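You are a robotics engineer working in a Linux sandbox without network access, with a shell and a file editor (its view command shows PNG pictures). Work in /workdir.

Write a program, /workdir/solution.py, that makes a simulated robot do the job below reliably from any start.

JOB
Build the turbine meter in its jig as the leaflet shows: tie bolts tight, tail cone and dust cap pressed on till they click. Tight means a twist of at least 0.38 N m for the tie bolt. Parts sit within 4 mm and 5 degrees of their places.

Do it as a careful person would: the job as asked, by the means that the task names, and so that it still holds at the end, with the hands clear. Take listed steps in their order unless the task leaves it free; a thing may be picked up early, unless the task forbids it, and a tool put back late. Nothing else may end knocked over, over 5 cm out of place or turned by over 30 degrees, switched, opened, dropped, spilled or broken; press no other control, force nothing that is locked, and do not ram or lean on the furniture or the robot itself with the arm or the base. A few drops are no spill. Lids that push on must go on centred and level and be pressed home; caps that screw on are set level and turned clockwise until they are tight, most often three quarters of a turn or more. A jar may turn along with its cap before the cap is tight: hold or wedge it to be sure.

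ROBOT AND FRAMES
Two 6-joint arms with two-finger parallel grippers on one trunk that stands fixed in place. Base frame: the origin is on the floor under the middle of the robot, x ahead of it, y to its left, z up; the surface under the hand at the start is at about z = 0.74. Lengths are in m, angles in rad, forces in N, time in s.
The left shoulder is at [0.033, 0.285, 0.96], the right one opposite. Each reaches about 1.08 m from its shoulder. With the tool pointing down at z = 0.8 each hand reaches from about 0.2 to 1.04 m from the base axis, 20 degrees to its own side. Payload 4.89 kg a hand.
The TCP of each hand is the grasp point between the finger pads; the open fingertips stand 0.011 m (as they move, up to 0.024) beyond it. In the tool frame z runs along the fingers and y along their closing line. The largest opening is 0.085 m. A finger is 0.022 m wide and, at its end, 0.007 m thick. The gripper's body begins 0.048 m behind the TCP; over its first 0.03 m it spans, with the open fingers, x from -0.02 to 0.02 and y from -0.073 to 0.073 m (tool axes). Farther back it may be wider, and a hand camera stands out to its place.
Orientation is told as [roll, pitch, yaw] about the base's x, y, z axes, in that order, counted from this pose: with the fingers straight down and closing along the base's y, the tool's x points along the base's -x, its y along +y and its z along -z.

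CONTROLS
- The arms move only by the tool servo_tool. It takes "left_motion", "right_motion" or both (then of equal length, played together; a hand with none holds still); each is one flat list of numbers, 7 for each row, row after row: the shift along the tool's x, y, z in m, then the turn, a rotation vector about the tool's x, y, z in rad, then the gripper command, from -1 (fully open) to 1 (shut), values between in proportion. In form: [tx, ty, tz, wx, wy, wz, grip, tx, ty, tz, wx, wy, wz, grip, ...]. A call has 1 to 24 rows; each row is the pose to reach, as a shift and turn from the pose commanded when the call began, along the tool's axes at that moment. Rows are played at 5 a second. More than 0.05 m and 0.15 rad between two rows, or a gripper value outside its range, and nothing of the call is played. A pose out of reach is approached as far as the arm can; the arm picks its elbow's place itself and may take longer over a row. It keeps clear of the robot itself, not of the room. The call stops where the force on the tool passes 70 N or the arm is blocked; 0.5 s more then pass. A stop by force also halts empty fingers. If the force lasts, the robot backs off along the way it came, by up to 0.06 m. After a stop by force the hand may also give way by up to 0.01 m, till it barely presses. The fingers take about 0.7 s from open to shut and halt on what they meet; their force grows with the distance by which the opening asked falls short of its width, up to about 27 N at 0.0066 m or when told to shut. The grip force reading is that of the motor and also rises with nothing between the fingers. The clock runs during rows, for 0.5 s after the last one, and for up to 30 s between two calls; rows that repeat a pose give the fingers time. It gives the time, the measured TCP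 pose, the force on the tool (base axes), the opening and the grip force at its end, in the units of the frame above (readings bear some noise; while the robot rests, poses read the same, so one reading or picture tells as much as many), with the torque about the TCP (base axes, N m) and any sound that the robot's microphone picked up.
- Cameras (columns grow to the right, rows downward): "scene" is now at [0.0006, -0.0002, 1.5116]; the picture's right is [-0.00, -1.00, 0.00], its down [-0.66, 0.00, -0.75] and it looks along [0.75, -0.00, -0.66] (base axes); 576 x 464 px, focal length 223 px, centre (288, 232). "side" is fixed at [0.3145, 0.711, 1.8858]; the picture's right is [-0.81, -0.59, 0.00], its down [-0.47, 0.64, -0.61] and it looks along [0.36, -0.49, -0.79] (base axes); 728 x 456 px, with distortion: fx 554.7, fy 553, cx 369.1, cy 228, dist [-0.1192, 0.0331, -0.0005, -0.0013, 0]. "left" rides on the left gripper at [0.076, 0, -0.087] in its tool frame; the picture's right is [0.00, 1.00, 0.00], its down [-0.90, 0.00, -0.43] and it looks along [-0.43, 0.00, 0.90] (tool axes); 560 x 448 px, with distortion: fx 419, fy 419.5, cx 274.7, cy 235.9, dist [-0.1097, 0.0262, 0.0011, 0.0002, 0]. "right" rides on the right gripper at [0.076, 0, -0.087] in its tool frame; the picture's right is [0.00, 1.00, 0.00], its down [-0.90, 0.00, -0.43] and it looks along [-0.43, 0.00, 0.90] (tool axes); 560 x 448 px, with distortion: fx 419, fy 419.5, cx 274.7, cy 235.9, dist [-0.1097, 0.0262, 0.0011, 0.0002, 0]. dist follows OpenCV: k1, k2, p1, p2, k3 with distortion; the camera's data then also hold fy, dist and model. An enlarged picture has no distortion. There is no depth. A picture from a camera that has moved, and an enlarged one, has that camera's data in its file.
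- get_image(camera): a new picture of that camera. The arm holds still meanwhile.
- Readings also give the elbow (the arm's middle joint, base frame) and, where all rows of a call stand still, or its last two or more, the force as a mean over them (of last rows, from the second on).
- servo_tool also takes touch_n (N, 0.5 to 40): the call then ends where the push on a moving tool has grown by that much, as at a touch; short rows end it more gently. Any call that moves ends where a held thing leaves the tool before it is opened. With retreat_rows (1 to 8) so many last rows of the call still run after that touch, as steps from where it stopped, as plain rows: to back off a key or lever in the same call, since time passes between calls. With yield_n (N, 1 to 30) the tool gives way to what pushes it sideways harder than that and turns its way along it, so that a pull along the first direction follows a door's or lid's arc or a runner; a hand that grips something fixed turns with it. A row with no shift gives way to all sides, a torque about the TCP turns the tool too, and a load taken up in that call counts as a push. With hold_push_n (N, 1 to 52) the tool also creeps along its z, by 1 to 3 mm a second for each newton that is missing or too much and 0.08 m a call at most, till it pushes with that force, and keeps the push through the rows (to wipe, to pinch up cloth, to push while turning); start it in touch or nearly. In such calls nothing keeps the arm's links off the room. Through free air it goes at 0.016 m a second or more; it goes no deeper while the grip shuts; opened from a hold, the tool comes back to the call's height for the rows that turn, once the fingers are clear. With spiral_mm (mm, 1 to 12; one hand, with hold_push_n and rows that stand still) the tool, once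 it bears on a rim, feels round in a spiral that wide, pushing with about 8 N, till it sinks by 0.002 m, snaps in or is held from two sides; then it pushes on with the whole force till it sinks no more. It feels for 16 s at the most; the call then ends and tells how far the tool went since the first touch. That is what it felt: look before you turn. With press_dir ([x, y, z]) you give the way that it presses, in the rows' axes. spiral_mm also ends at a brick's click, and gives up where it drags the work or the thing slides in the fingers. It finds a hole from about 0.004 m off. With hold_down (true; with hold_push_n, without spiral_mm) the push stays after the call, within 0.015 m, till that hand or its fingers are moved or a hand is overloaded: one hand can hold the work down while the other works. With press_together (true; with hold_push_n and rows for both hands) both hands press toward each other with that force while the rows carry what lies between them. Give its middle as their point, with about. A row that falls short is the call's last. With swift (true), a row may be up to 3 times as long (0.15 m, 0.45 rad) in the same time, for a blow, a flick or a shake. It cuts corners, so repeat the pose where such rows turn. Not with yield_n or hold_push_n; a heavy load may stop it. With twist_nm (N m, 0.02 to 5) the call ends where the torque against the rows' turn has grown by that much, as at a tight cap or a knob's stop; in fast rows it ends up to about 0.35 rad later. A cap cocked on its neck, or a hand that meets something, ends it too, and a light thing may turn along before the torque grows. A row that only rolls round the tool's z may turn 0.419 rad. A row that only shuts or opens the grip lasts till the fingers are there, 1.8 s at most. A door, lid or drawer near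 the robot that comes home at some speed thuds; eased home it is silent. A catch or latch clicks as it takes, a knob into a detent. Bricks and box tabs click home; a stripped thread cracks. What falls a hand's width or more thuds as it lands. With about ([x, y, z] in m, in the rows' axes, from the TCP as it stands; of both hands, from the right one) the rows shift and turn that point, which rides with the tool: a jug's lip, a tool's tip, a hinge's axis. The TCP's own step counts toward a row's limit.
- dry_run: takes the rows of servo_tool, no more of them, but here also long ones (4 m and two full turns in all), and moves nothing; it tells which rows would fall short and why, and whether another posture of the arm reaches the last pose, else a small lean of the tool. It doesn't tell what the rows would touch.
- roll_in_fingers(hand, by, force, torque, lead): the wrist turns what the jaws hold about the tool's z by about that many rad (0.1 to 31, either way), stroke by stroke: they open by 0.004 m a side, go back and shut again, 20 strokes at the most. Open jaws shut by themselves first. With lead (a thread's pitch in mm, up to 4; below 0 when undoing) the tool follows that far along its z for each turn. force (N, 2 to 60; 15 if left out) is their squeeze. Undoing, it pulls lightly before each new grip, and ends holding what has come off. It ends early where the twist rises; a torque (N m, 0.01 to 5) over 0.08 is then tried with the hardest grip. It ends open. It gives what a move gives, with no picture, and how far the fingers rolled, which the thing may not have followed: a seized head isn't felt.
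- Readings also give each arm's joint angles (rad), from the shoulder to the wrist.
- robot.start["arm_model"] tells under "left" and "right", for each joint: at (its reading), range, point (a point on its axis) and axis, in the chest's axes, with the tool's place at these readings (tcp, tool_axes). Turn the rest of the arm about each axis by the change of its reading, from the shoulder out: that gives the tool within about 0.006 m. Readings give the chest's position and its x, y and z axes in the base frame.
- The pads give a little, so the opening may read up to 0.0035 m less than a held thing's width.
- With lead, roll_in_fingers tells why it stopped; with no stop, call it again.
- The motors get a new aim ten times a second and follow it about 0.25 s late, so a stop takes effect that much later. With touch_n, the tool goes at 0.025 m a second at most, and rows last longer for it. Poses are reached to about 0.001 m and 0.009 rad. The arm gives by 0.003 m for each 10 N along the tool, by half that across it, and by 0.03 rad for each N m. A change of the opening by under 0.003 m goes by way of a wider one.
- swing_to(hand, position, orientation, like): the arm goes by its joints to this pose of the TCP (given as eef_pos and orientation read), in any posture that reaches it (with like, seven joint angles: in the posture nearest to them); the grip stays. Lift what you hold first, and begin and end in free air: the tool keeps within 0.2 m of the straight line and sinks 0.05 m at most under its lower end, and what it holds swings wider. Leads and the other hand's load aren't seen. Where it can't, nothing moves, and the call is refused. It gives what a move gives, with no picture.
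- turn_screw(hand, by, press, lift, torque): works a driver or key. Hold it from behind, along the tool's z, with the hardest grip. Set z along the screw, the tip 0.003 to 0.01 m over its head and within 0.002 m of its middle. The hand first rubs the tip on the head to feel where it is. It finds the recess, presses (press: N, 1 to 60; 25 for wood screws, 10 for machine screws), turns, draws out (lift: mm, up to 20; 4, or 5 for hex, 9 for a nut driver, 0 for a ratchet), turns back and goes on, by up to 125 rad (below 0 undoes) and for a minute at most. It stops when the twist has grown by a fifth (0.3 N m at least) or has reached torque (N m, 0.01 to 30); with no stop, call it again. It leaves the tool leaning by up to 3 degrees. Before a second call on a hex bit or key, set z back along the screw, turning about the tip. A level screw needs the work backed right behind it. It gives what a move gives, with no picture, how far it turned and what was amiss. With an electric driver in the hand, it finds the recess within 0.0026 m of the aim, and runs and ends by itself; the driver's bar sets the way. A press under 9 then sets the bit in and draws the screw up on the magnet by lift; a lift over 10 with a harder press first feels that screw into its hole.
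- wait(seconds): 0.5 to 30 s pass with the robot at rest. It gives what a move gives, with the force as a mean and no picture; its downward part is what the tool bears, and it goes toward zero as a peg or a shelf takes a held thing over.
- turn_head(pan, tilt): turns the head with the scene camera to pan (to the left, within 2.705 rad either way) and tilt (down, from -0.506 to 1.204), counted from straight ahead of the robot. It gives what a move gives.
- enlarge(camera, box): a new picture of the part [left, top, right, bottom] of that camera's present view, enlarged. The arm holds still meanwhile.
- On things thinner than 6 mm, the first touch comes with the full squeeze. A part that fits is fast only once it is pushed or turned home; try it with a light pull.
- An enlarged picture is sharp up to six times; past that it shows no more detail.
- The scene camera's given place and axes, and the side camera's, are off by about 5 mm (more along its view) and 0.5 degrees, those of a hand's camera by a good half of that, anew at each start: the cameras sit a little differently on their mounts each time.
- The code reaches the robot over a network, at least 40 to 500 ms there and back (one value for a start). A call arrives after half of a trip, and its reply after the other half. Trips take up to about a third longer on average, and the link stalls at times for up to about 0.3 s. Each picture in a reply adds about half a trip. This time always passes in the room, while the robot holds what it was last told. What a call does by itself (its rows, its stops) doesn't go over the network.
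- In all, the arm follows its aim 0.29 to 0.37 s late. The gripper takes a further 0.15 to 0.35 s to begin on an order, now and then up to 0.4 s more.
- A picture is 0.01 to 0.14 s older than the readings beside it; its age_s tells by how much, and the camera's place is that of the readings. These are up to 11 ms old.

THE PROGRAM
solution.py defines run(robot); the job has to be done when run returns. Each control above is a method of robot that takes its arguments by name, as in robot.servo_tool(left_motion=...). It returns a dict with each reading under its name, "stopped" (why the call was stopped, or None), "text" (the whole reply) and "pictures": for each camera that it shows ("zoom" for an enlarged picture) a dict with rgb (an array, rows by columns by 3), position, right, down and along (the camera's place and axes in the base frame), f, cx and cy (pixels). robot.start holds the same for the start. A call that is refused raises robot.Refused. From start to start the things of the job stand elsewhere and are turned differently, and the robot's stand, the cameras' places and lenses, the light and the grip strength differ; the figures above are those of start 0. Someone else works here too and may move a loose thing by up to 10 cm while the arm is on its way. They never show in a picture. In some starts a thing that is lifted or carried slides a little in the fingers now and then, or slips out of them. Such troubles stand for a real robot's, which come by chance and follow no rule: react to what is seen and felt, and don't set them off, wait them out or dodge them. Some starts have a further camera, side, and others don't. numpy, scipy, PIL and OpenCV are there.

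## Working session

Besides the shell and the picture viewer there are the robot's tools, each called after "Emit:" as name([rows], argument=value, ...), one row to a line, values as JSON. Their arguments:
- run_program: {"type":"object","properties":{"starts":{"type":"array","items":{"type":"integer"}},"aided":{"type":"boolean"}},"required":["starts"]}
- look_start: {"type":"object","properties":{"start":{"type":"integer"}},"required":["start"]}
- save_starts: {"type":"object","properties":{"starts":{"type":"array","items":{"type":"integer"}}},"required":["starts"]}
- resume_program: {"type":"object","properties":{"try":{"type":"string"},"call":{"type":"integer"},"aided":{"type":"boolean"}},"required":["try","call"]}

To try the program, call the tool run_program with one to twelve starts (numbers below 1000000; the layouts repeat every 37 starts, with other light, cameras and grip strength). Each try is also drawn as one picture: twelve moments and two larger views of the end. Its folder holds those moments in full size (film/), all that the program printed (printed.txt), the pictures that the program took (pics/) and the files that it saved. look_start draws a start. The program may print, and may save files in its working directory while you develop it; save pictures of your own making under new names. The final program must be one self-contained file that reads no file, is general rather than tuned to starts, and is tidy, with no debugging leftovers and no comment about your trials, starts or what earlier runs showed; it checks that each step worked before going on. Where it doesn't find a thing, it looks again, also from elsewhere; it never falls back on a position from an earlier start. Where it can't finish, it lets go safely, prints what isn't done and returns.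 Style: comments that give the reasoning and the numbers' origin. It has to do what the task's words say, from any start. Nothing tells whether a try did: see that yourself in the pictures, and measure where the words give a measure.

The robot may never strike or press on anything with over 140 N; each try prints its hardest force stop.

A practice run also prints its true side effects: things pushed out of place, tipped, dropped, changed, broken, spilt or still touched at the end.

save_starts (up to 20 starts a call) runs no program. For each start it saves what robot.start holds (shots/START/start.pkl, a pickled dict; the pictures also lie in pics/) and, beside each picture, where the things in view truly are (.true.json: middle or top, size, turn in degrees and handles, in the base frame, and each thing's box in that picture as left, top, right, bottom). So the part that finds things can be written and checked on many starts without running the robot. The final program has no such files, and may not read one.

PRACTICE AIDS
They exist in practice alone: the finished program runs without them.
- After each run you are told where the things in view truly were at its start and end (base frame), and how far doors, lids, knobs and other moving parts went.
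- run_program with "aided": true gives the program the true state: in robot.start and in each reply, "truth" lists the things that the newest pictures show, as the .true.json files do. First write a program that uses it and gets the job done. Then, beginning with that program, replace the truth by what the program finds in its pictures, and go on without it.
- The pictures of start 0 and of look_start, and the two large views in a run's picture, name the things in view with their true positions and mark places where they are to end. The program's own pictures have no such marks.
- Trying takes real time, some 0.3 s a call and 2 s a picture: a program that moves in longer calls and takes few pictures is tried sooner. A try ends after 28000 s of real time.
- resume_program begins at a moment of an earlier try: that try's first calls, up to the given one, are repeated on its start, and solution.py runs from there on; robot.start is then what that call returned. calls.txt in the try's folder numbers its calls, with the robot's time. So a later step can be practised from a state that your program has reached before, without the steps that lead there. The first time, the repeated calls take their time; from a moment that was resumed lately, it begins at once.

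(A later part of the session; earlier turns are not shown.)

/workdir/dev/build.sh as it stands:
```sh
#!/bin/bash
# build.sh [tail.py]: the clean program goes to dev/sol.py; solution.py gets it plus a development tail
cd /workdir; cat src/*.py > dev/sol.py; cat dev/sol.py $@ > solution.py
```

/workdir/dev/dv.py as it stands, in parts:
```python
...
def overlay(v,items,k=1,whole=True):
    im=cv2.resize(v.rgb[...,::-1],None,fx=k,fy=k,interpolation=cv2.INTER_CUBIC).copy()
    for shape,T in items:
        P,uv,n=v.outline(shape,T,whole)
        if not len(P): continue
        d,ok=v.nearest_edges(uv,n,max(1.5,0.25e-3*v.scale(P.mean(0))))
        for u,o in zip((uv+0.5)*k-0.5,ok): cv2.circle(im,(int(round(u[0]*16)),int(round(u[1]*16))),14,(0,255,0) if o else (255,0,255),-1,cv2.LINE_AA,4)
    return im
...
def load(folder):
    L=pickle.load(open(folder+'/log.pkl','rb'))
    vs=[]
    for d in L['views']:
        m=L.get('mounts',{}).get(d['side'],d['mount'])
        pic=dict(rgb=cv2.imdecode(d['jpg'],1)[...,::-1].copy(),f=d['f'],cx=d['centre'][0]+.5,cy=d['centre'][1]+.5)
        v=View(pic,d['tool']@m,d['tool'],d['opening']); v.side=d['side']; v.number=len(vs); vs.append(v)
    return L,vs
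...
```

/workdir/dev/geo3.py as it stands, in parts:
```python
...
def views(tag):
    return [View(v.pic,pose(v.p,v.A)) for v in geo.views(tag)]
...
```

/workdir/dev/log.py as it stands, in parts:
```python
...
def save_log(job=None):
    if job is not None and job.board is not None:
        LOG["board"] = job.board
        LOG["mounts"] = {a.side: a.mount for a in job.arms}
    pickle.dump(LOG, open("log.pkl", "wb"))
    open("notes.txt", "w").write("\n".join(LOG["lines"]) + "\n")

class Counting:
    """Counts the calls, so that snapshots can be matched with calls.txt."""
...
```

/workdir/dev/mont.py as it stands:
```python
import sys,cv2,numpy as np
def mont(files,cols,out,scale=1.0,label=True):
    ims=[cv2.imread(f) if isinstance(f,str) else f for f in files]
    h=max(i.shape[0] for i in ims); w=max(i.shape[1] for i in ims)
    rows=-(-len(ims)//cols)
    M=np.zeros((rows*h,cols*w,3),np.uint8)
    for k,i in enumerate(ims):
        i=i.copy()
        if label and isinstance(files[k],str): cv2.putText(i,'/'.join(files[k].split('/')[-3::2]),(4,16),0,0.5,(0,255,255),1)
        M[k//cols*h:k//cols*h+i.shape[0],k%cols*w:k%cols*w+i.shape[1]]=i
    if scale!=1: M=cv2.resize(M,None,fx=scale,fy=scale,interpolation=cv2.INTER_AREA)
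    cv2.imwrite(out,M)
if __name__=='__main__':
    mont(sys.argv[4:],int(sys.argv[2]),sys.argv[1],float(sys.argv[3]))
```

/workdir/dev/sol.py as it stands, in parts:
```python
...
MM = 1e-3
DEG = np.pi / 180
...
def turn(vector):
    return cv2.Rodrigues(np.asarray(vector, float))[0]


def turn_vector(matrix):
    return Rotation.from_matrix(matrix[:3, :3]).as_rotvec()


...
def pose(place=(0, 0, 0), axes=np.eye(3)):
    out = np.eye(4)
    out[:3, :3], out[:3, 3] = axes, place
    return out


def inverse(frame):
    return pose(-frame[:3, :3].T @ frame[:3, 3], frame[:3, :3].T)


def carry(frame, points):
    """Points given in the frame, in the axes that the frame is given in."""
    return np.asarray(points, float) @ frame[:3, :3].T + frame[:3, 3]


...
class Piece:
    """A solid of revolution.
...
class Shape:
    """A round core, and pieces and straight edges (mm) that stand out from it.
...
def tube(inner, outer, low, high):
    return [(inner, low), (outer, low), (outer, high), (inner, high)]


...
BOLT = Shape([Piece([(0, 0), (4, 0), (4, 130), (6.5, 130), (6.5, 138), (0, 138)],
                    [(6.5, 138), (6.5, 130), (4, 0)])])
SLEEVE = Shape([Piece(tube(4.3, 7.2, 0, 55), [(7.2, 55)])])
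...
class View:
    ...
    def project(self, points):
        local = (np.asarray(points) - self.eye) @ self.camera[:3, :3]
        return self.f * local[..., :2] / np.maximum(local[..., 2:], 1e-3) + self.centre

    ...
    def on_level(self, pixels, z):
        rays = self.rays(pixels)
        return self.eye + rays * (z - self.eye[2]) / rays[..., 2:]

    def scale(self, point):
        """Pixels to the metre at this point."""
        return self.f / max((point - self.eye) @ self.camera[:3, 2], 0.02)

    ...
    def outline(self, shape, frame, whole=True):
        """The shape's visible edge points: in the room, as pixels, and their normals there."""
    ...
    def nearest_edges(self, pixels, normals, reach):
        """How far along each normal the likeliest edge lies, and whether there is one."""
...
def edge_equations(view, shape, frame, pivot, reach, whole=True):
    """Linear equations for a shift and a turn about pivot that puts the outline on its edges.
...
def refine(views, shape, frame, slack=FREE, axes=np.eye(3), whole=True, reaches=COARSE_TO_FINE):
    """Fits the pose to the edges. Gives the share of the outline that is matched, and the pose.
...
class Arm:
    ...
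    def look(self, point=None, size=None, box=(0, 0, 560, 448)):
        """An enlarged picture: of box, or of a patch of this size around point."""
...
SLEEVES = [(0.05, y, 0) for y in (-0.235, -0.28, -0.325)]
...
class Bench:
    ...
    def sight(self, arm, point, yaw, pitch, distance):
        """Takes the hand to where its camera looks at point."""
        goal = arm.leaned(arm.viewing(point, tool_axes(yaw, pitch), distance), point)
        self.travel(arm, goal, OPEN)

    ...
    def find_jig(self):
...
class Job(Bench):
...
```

View /workdir/pics/m.png

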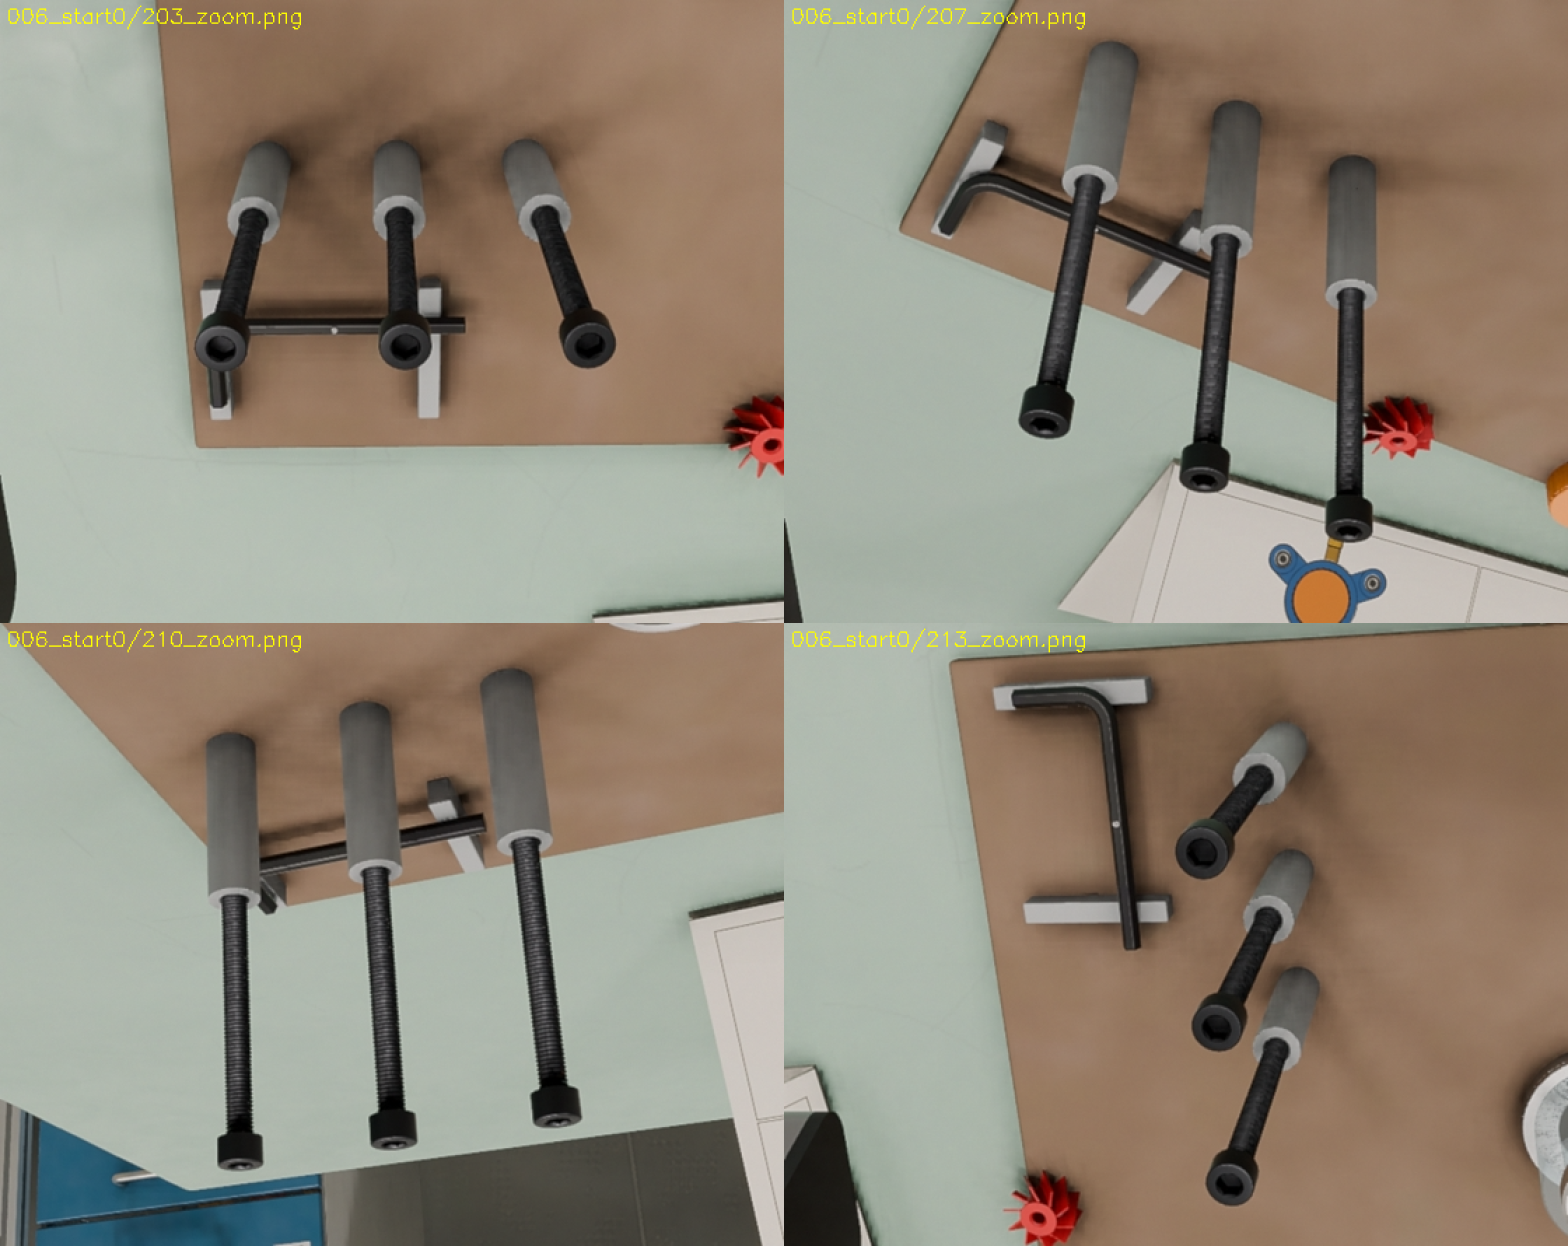

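View /workdir/pics/m2.png

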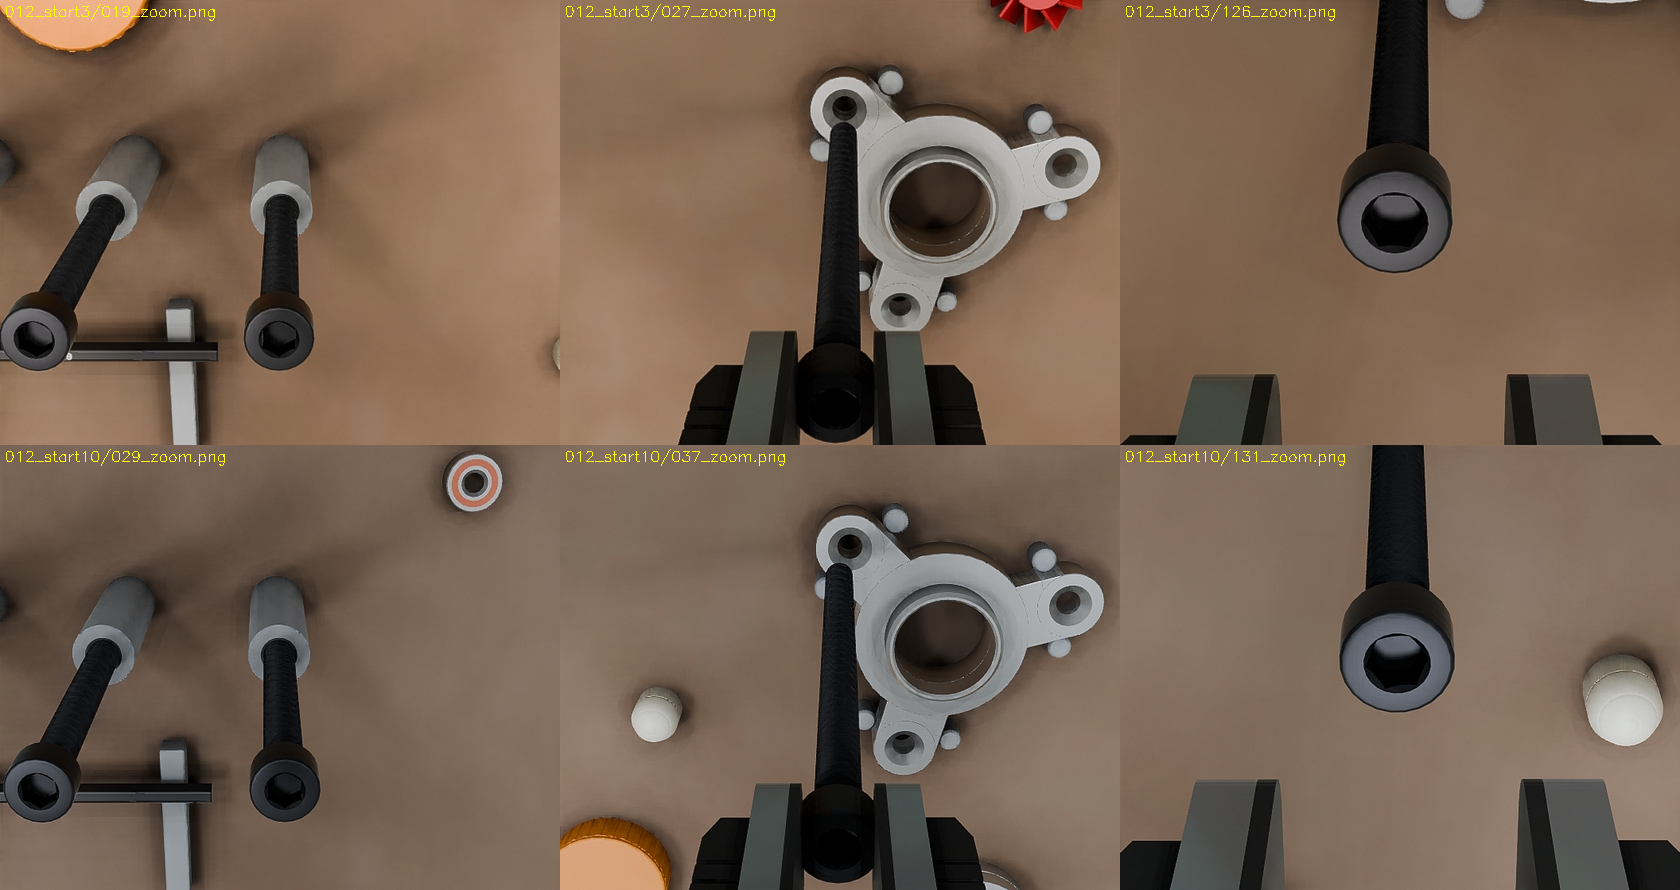

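```bash
cd /workdir; for d in runs/008_start* runs/009_start* runs/011* runs/012*; do echo $d $(stat -c %y $d/solution.py | cut -c12-19) $(stat -c %y $(ls $d/pics/*.png | head -1) | cut -c12-19) $(stat -c %y $(ls $d/pics/*.png | tail -1) | cut -c12-19) $(stat -c %y $d/log.pkl | cut -c12-19) $(tail -1 $d/calls.txt); done
python3 - <<'EOF'
import cv2,numpy as np
a=cv2.imread('/workdir/runs/012_start3/pics/126_zoom.png')[150:290,205:345]
b=cv2.imread('/workdir/runs/012_start10/pics/131_zoom.png')[145:285,207:347]
c=cv2.imread('/workdir/runs/012_start10/pics/029_zoom.png')[280:420,90:230]
g=lambda i:cv2.resize((255*(i/255.)**0.5).astype(np.uint8),None,fx=4,fy=4,interpolation=cv2.INTER_CUBIC)
cv2.imwrite('/workdir/pics/m.png',np.hstack([g(a),g(b),g(c)]))
EOF
```

```text
runs/008_start0 19:07:10 00:00:00 00:00:00 19:08:45 52 87.1 s servo_tool
runs/008_start1 19:06:08 00:00:00 00:00:00 19:08:05 52 94.1 s servo_tool
runs/008_start10 19:06:06 00:00:00 00:00:00 19:07:56 52 86.6 s servo_tool
runs/008_start11 19:05:11 00:00:00 00:00:00 19:07:11 52 99.5 s servo_tool
runs/008_start2 19:06:10 00:00:00 00:00:00 19:08:02 52 88.1 s servo_tool
runs/008_start3 19:06:07 00:00:00 00:00:00 19:07:40 39 73.0 s servo_tool
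runs/008_start4 19:07:10 00:00:00 00:00:00 19:08:43 52 86.0 s servo_tool
runs/008_start5 19:05:12 00:00:00 00:00:00 19:07:05 52 93.4 s servo_tool
runs/008_start6 19:07:13 00:00:00 00:00:00 19:08:52 52 99.5 s servo_tool
runs/008_start7 19:05:10 00:00:00 00:00:00 19:07:08 52 92.5 s servo_tool
runs/008_start8 19:07:08 00:00:00 00:00:00 19:08:44 52 90.2 s servo_tool
runs/008_start9 19:05:09 00:00:00 00:00:00 19:07:10 52 96.9 s servo_tool
runs/009_start0 19:40:41 00:00:00 00:00:00 20:03:03 321 709.7 s enlarge
runs/009_start3 19:40:43 00:00:00 00:00:00 19:43:36 43 114.9 s servo_tool
runs/009_start8 19:40:41 00:00:00 00:00:00 19:54:44 235 508.5 s servo_tool
runs/011_start0 20:37:34 00:00:00 00:00:00 20:43:55 78 199.5 s servo_tool
runs/011_start10 20:37:34 00:00:00 00:00:00 20:40:41 37 96.2 s servo_tool
runs/011_start3 20:37:35 00:00:00 00:00:00 20:45:03 69 201.4 s servo_tool
runs/012_start10 20:48:32 00:00:00 00:00:00 20:57:33 104 229.7 s enlarge
runs/012_start3 20:48:32 00:00:00 00:00:00 21:00:23 96 249.1 s enlarge
```

View /workdir/pics/m.png

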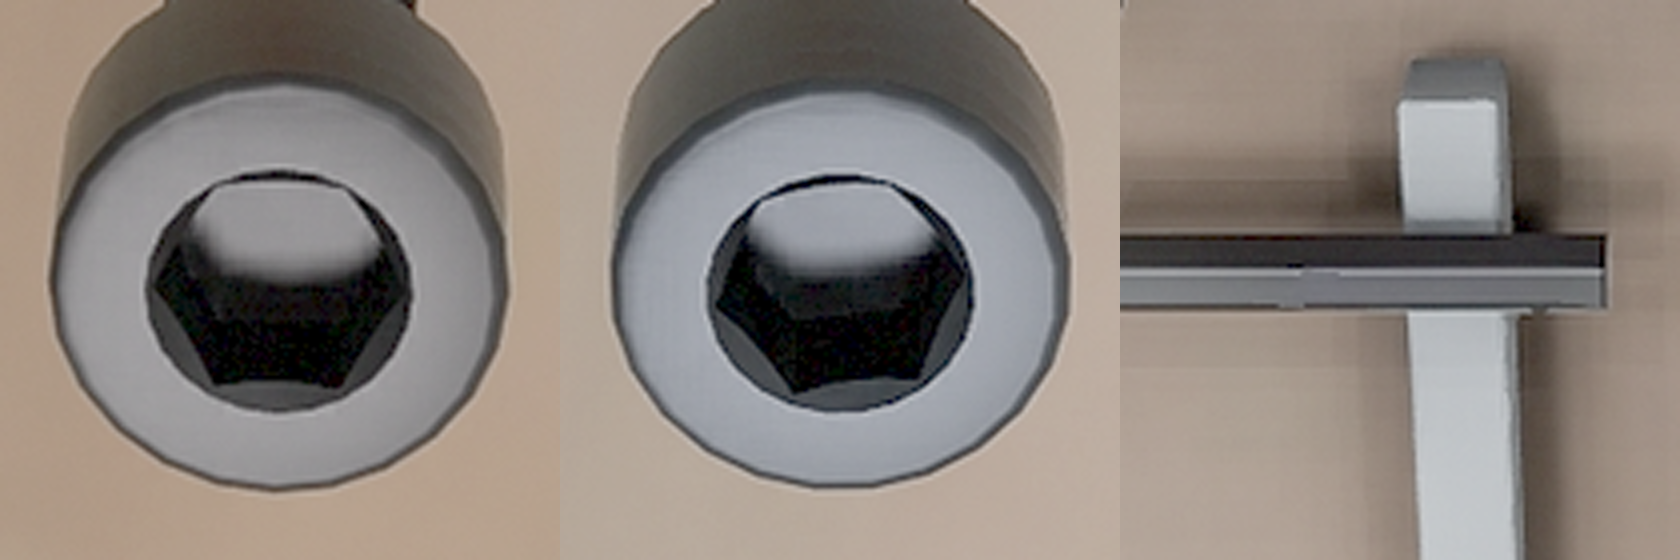

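```bash
cd /workdir/dev; export OMP_NUM_THREADS=1 OPENBLAS_NUM_THREADS=1; cat > k1.py <<'EOF'
from dv import *
import geo3
V=geo3.views('bolts')
def key(Lz,Lx,R):
    path=[(0,0,0,0)]+[(R-R*np.cos(a),0,Lz-R+R*np.sin(a),a) for a in np.linspace(0,np.pi/2,4)]+[(Lx,0,Lz,np.pi/2)]
    hexes=[np.array(p[:3])+np.array([[3.46*np.cos(t),3.46*np.sin(t),0] for t in np.arange(7)*60*DEG])@turn([0,p[3],0]).T for p in path]
    lines=[[a[k],b[k]] for a,b in zip(hexes,hexes[1:]) for k in range(6)]+[[h[k],h[k+1]] for h in (hexes[0],hexes[-1]) for k in range(6)]
    hull=[Piece(tube(0,3,0,np.linalg.norm(np.subtract(b[:3],a[:3]))),[],a[:3],turn([0,(a[3]+b[3])/2,0])) for a,b in zip(path,path[1:])]
    s=Shape([Piece(tube(0,1,1,Lz-R),[])],lines=lines,hull=hull); return s
B=pose((0.785,-0.045,0.748))
T=B@pose((0.108,-0.2555,0.015),np.array([[1,0,0],[0,0,-1],[0,1,0.]]))
for v in V: v.screens=[(BOLT,B@pose(p)) for p in SLEEVES]+[(SLEEVE,B@pose(p)) for p in SLEEVES]
for Lz,Lx,R in [(91.5,33,9),(93,33,9),(90,33,9),(91.5,35,9),(91.5,33,12),(91.5,33,6)]:
    S=key(Lz,Lx,R); m,F=refine(V,S,T,(0.01,0.01,0.01,.02,.02,.02))
    print(Lz,Lx,R,'%.2f'%m,[round(edge_equations(v,S,F,F[:3,3],.3e-3)[2].mean(),2) for v in V],(inverse(B)@F)[:3,3]*1000,turn_vector(F@inverse(T))/DEG)
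S=key(91.5,33,9); m,F=refine(V,S,T,(0.01,0.01,0.01,.02,.02,.02))
ims=[]
for v in (V[3],V[1]):
    c=v.project(carry(F,[0.012,0,0.05])).astype(int)*4
    im=overlay(v,[(S,F)],4); im=cv2.copyMakeBorder(im,400,400,400,400,0)[c[1]:c[1]+800,c[0]:c[0]+800]; ims.append((255*(im/255.)**0.6).astype(np.uint8))
mont(ims,2,'/workdir/pics/m.png')
EOF
python3 k1.py
```

```text
91.5 33 9 0.33 [np.float64(0.33), np.float64(0.56), np.float64(0.5), np.float64(0.67)] [ 108.77 -255.42   13.48] [ 0.02  1.22 -0.38]
93 33 9 0.25 [np.float64(0.26), np.float64(0.37), np.float64(0.29), np.float64(0.45)] [ 108.46 -255.39   13.32] [-0.58 -0.2  -0.13]
90 33 9 0.25 [np.float64(0.24), np.float64(0.29), np.float64(0.3), np.float64(0.44)] [ 108.22 -255.26   13.82] [-0.92 -0.18 -0.47]
91.5 35 9 0.25 [np.float64(0.26), np.float64(0.47), np.float64(0.35), np.float64(0.65)] [ 108.56 -255.48   13.5 ] [ 0.11  0.1  -0.06]
91.5 33 12 0.37 [np.float64(0.37), np.float64(0.45), np.float64(0.45), np.float64(0.66)] [ 108.67 -255.47   13.66] [ 0.16  0.79 -0.4 ]
91.5 33 6 0.24 [np.float64(0.24), np.float64(0.51), np.float64(0.39), np.float64(0.43)] [ 108.64 -255.33   13.18] [-0.51  1.1  -0.09]
```

View /workdir/pics/m.png

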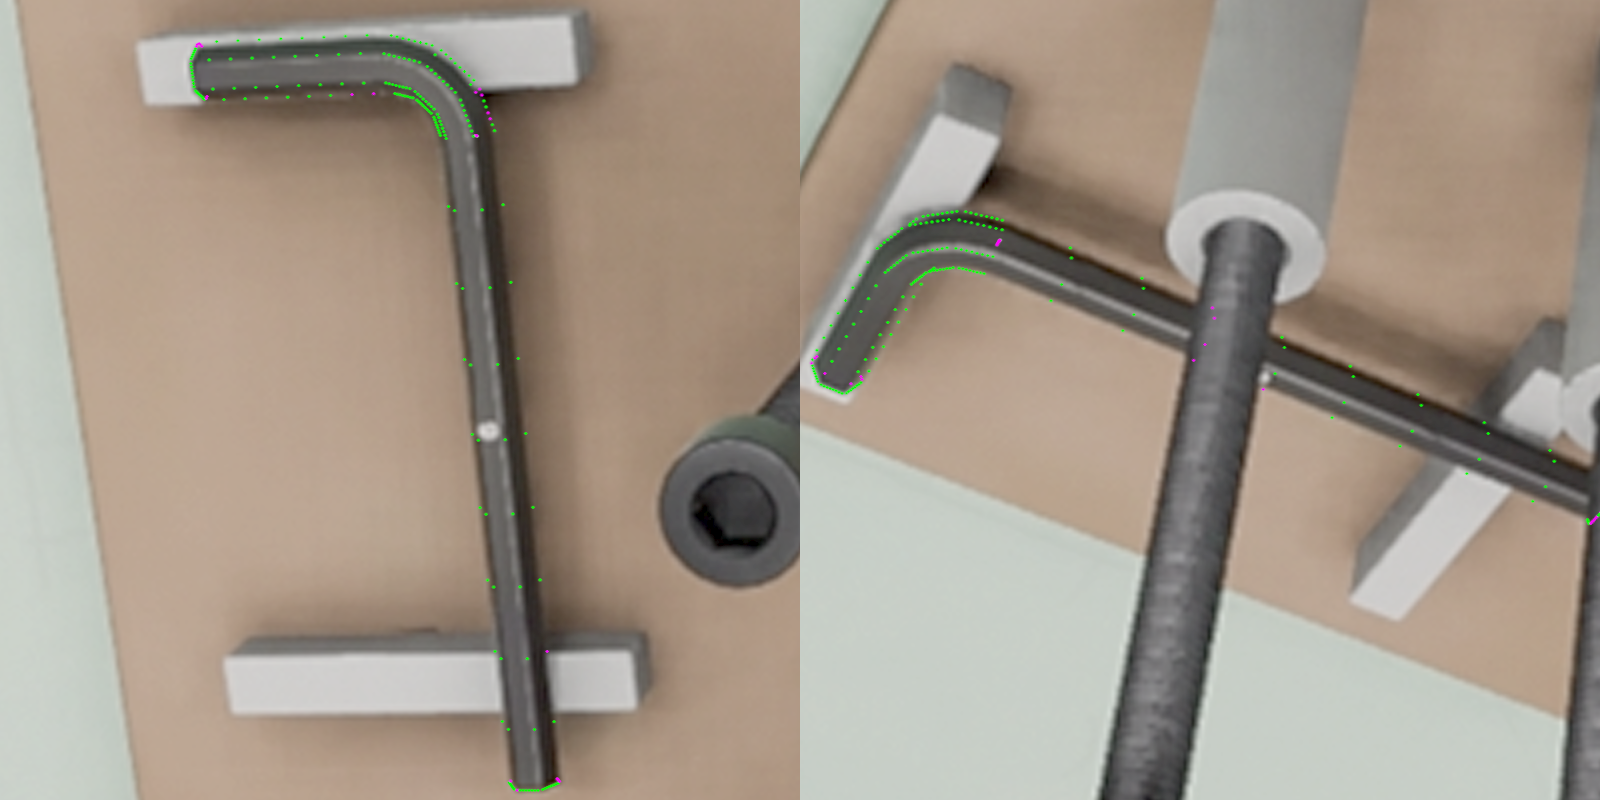

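```bash
cd /workdir; cat > dev/t4.py <<'EOF'

def run(robot):
    job = Job(Counting(robot))
    try:
        job.arms[0].shoulder = job.arms[0].shoulder + [0, 0.5, 0]
        job.arms[0].park = job.arms[0].tool
        job.find_jig()
        arm = job.workers[0]
        for yaw, pitch, d in ((0, 0, 0.31), (90, 10, 0.31), (90, -30, 0.34), (-90, -30, 0.36), (-150, -10, 0.32), (0, -30, 0.36)):
            job.sight(arm, carry(job.board, (0.115, -0.30, 0.015)), yaw * DEG, pitch * DEG, d)
            for p in ((0.108, -0.265, 0.015), (0.12, -0.338, 0.015)):
                arm.look(carry(job.board, p), 0.05)
    except Exception:
        import traceback; print(traceback.format_exc()[-300:])
    finally:
        save_log(job)
EOF
dev/build.sh dev/log.py dev/t4.py
```

```text
(no output)
```

Emit:
run_program(starts=[10])

```text
start 10: the program ran to its end; ended at 52 s after 29 calls; force stops 0; side effects: none; picture: runs/013_start10/film.png
truly, at the start (base frame, m): green gasket middle [0.705, 0.105, 0.759], turned -90.0 degrees; green gasket middle [0.705, 0.023, 0.759], turned -90.0 degrees; green gasket middle [0.787, 0.105, 0.759], turned -90.0 degrees; green gasket middle [0.787, 0.023, 0.759], turned -90.0 degrees; inlet spool middle [0.786, 0.249, 0.768], turned 111.0 degrees; flow straightener middle [0.69, 0.219, 0.763], turned 88.0 degrees; shaft carrier middle [0.901, -0.047, 0.78], turned 42.0 degrees; ball bearing middle [0.625, -0.164, 0.744], turned -160.0 degrees; ball bearing middle [0.799, -0.274, 0.752], turned -75.0 degrees; rotor middle [0.723, -0.265, 0.755], turned -101.0 degrees; clear housing middle [0.806, -0.479, 0.774], turned 2.0 degrees; pick-up collar middle [0.711, -0.43, 0.755], turned -54.0 degrees; outlet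 flange middle [0.963, 0.223, 0.765], turned -168.0 degrees; tail cone middle [0.841, -0.182, 0.757], turned -36.0 degrees; tie bolt middle [0.835, -0.33, 0.817], turned -90.0 degrees; tie bolt middle [0.835, -0.375, 0.817], turned -90.0 degrees
truly, at the end (base frame, m): green gasket middle [0.705, 0.105, 0.759], turned -90.0 degrees; green gasket middle [0.705, 0.023, 0.759], turned -90.0 degrees; green gasket middle [0.787, 0.105, 0.759], turned -90.0 degrees; green gasket middle [0.787, 0.023, 0.759], turned -90.0 degrees; inlet spool middle [0.786, 0.249, 0.768], turned 111.0 degrees; flow straightener middle [0.69, 0.219, 0.763], turned 88.0 degrees; shaft carrier middle [0.901, -0.047, 0.78], turned 42.0 degrees; ball bearing middle [0.625, -0.164, 0.744], turned -160.0 degrees; ball bearing middle [0.799, -0.274, 0.752], turned -75.0 degrees; rotor middle [0.723, -0.265, 0.755], turned -101.0 degrees; clear housing middle [0.806, -0.479, 0.774], turned 2.0 degrees; pick-up collar middle [0.711, -0.43, 0.755], turned -54.0 degrees; outlet flange middle [0.963, 0.223, 0.765], turned -168.0 degrees; tail cone middle [0.841, -0.182, 0.757], turned -36.0 degrees; tie bolt middle [0.835, -0.33, 0.817], turned -90.0 degrees; tie bolt middle [0.835, -0.375, 0.817], turned -90.0 degrees
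```

```bash
cd /workdir/dev; python3 - <<'EOF'
from dv import *
L,vs=load('/workdir/runs/013_start10')
mont([(255*(v.rgb[...,::-1]/255.)**0.6).astype(np.uint8) for v in vs[5:]],4,'/workdir/pics/m.png',0.8)
EOF
```

```text
(no output)
```

View /workdir/pics/m.png

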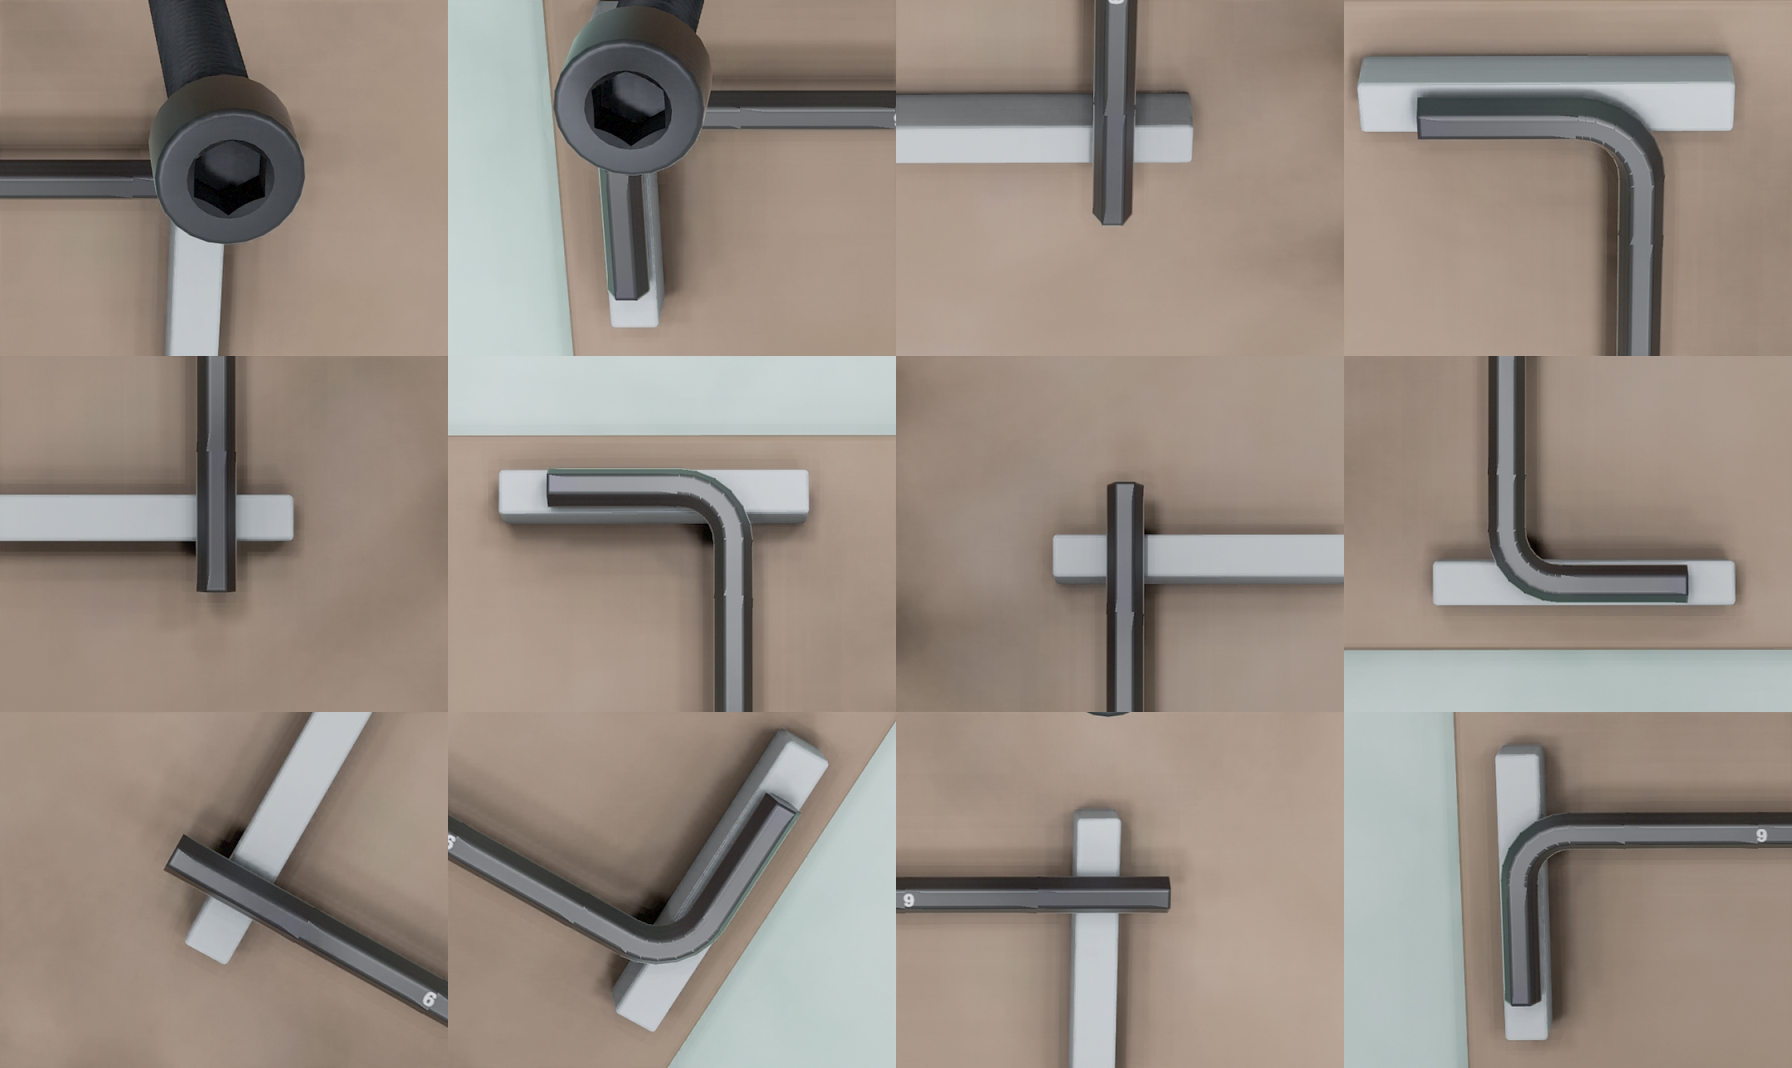

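```bash
cd /workdir/dev; export OMP_NUM_THREADS=1 OPENBLAS_NUM_THREADS=1; cat > k1.py <<'EOF'
from dv import *
L,vs=load('/workdir/runs/013_start10'); V=vs[7:]; B=L['board']
def key(Lz,Lx,R,c=3.46):
    path=[(0,0,z,0) for z in np.linspace(0,Lz-R,5)[:-1]]+[(R-R*np.cos(a),0,Lz-R+R*np.sin(a),a) for a in np.linspace(0,np.pi/2,4)]+[(Lx,0,Lz,np.pi/2)]
    hexes=[np.array(p[:3])+np.array([[c*np.cos(t),c*np.sin(t),0] for t in np.arange(7)*60*DEG])@turn([0,p[3],0]).T for p in path]
    lines=[[a[k],b[k]] for a,b in zip(hexes,hexes[1:]) for k in range(6)]+[[h[k],h[k+1]] for h in (hexes[0],hexes[-1]) for k in range(6)]
    hull=[Piece(tube(0,3,0,np.linalg.norm(np.subtract(b[:3],a[:3]))),[],a[:3],turn([0,(a[3]+b[3])/2,0])) for a,b in zip(path,path[1:])]
    s=Shape([Piece(tube(0,1,1,Lz-R),[])],lines=lines,hull=hull); return s
T=B@pose((0.1086,-0.2555,0.0135),np.array([[1,0,0],[0,0,-1],[0,1,0.]]))
def ev(p):
    S=key(*p); m,F=refine(V,S,T,(0.01,0.01,0.01,.02,.02,.02))
    e=[]
    for v in V:
        G=refine([v],S,F,[0.2*MM]*3+[1e-4]*3,reaches=[.3e-3]*3)[1]
        P,uv,n=v.outline(S,G); d,ok=v.nearest_edges(uv,n,0.4e-3*v.scale(P[0])); e.append(np.mean(np.where(ok,np.exp(-(d/v.scale(P[0])/0.12e-3)**2),0)))
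    print(p,'%.3f'%np.mean(e),(inverse(B)@F)[:3,3]*1000,turn_vector(F@inverse(T))/DEG); return S,F
for p in [(91.5,33,9),(91,33,9),(92,33,9),(91.5,33,10),(91.5,33,11),(91.5,33,12),(91.5,32,10),(91.5,34,10),(91.5,33,10,3.3),(91.5,33,10,3.2)]: ev(p)
S,F=ev((91.5,33,10,3.35))
mont([(255*(overlay(v,[(S,F)],2)/255.)**0.6).astype(np.uint8)[100:800] for v in (V[0],V[1],V[3],V[4])],2,'/workdir/pics/m.png',0.75)
for v,z in ((V[2],),(V[3],)) if 0 else (): pass
for v,px in ((V[2],[(365,175),(365,230),(10,175),(10,230)]),(V[3],[(64,142),(450,142),(64,197),(450,197)])):
    print(carry(inverse(B),v.on_level(np.array(px,float),B[2,3]+0.0105))*1000)
EOF
python3 k1.py
```

```text
(91.5, 33, 9) 0.359 [ 109.11 -255.29   12.97] [ 0.18 -0.62 -0.16]
(91, 33, 9) 0.403 [ 109.09 -255.63   13.56] [ 0.56 -1.56 -0.14]
(92, 33, 9) 0.379 [ 109.1  -254.96   12.75] [-0.1  -0.9  -0.18]
(91.5, 33, 10) 0.402 [ 109.13 -255.43   13.16] [ 0.22 -0.94 -0.25]
(91.5, 33, 11) 0.378 [ 109.11 -255.57   13.33] [ 0.4  -1.35 -0.27]
(91.5, 33, 12) 0.374 [ 109.12 -255.51   13.24] [ 0.36 -1.41 -0.3 ]
(91.5, 32, 10) 0.413 [ 109.   -255.64   13.59] [ 0.42 -1.08  0.02]
(91.5, 34, 10) 0.378 [ 109.14 -255.39   13.09] [ 0.25 -1.31 -0.28]
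(91.5, 33, 10, 3.3) 0.407 [ 109.21 -255.49   13.68] [ 0.53 -1.08 -0.25]
(91.5, 33, 10, 3.2) 0.398 [ 109.2  -255.48   13.53] [ 0.52 -0.69 -0.23]
(91.5, 33, 10, 3.35) 0.409 [ 109.2  -255.46   13.55] [ 0.42 -1.14 -0.26]
[[  96.03 -271.23   10.5 ]
 [  96.06 -263.62   10.5 ]
 [ 145.37 -271.22   10.5 ]
 [ 145.31 -263.62   10.5 ]]
[[ 150.69 -350.38   10.5 ]
 [  95.96 -350.35   10.5 ]
 [ 150.63 -342.48   10.5 ]
 [  96.   -342.46   10.5 ]]
```

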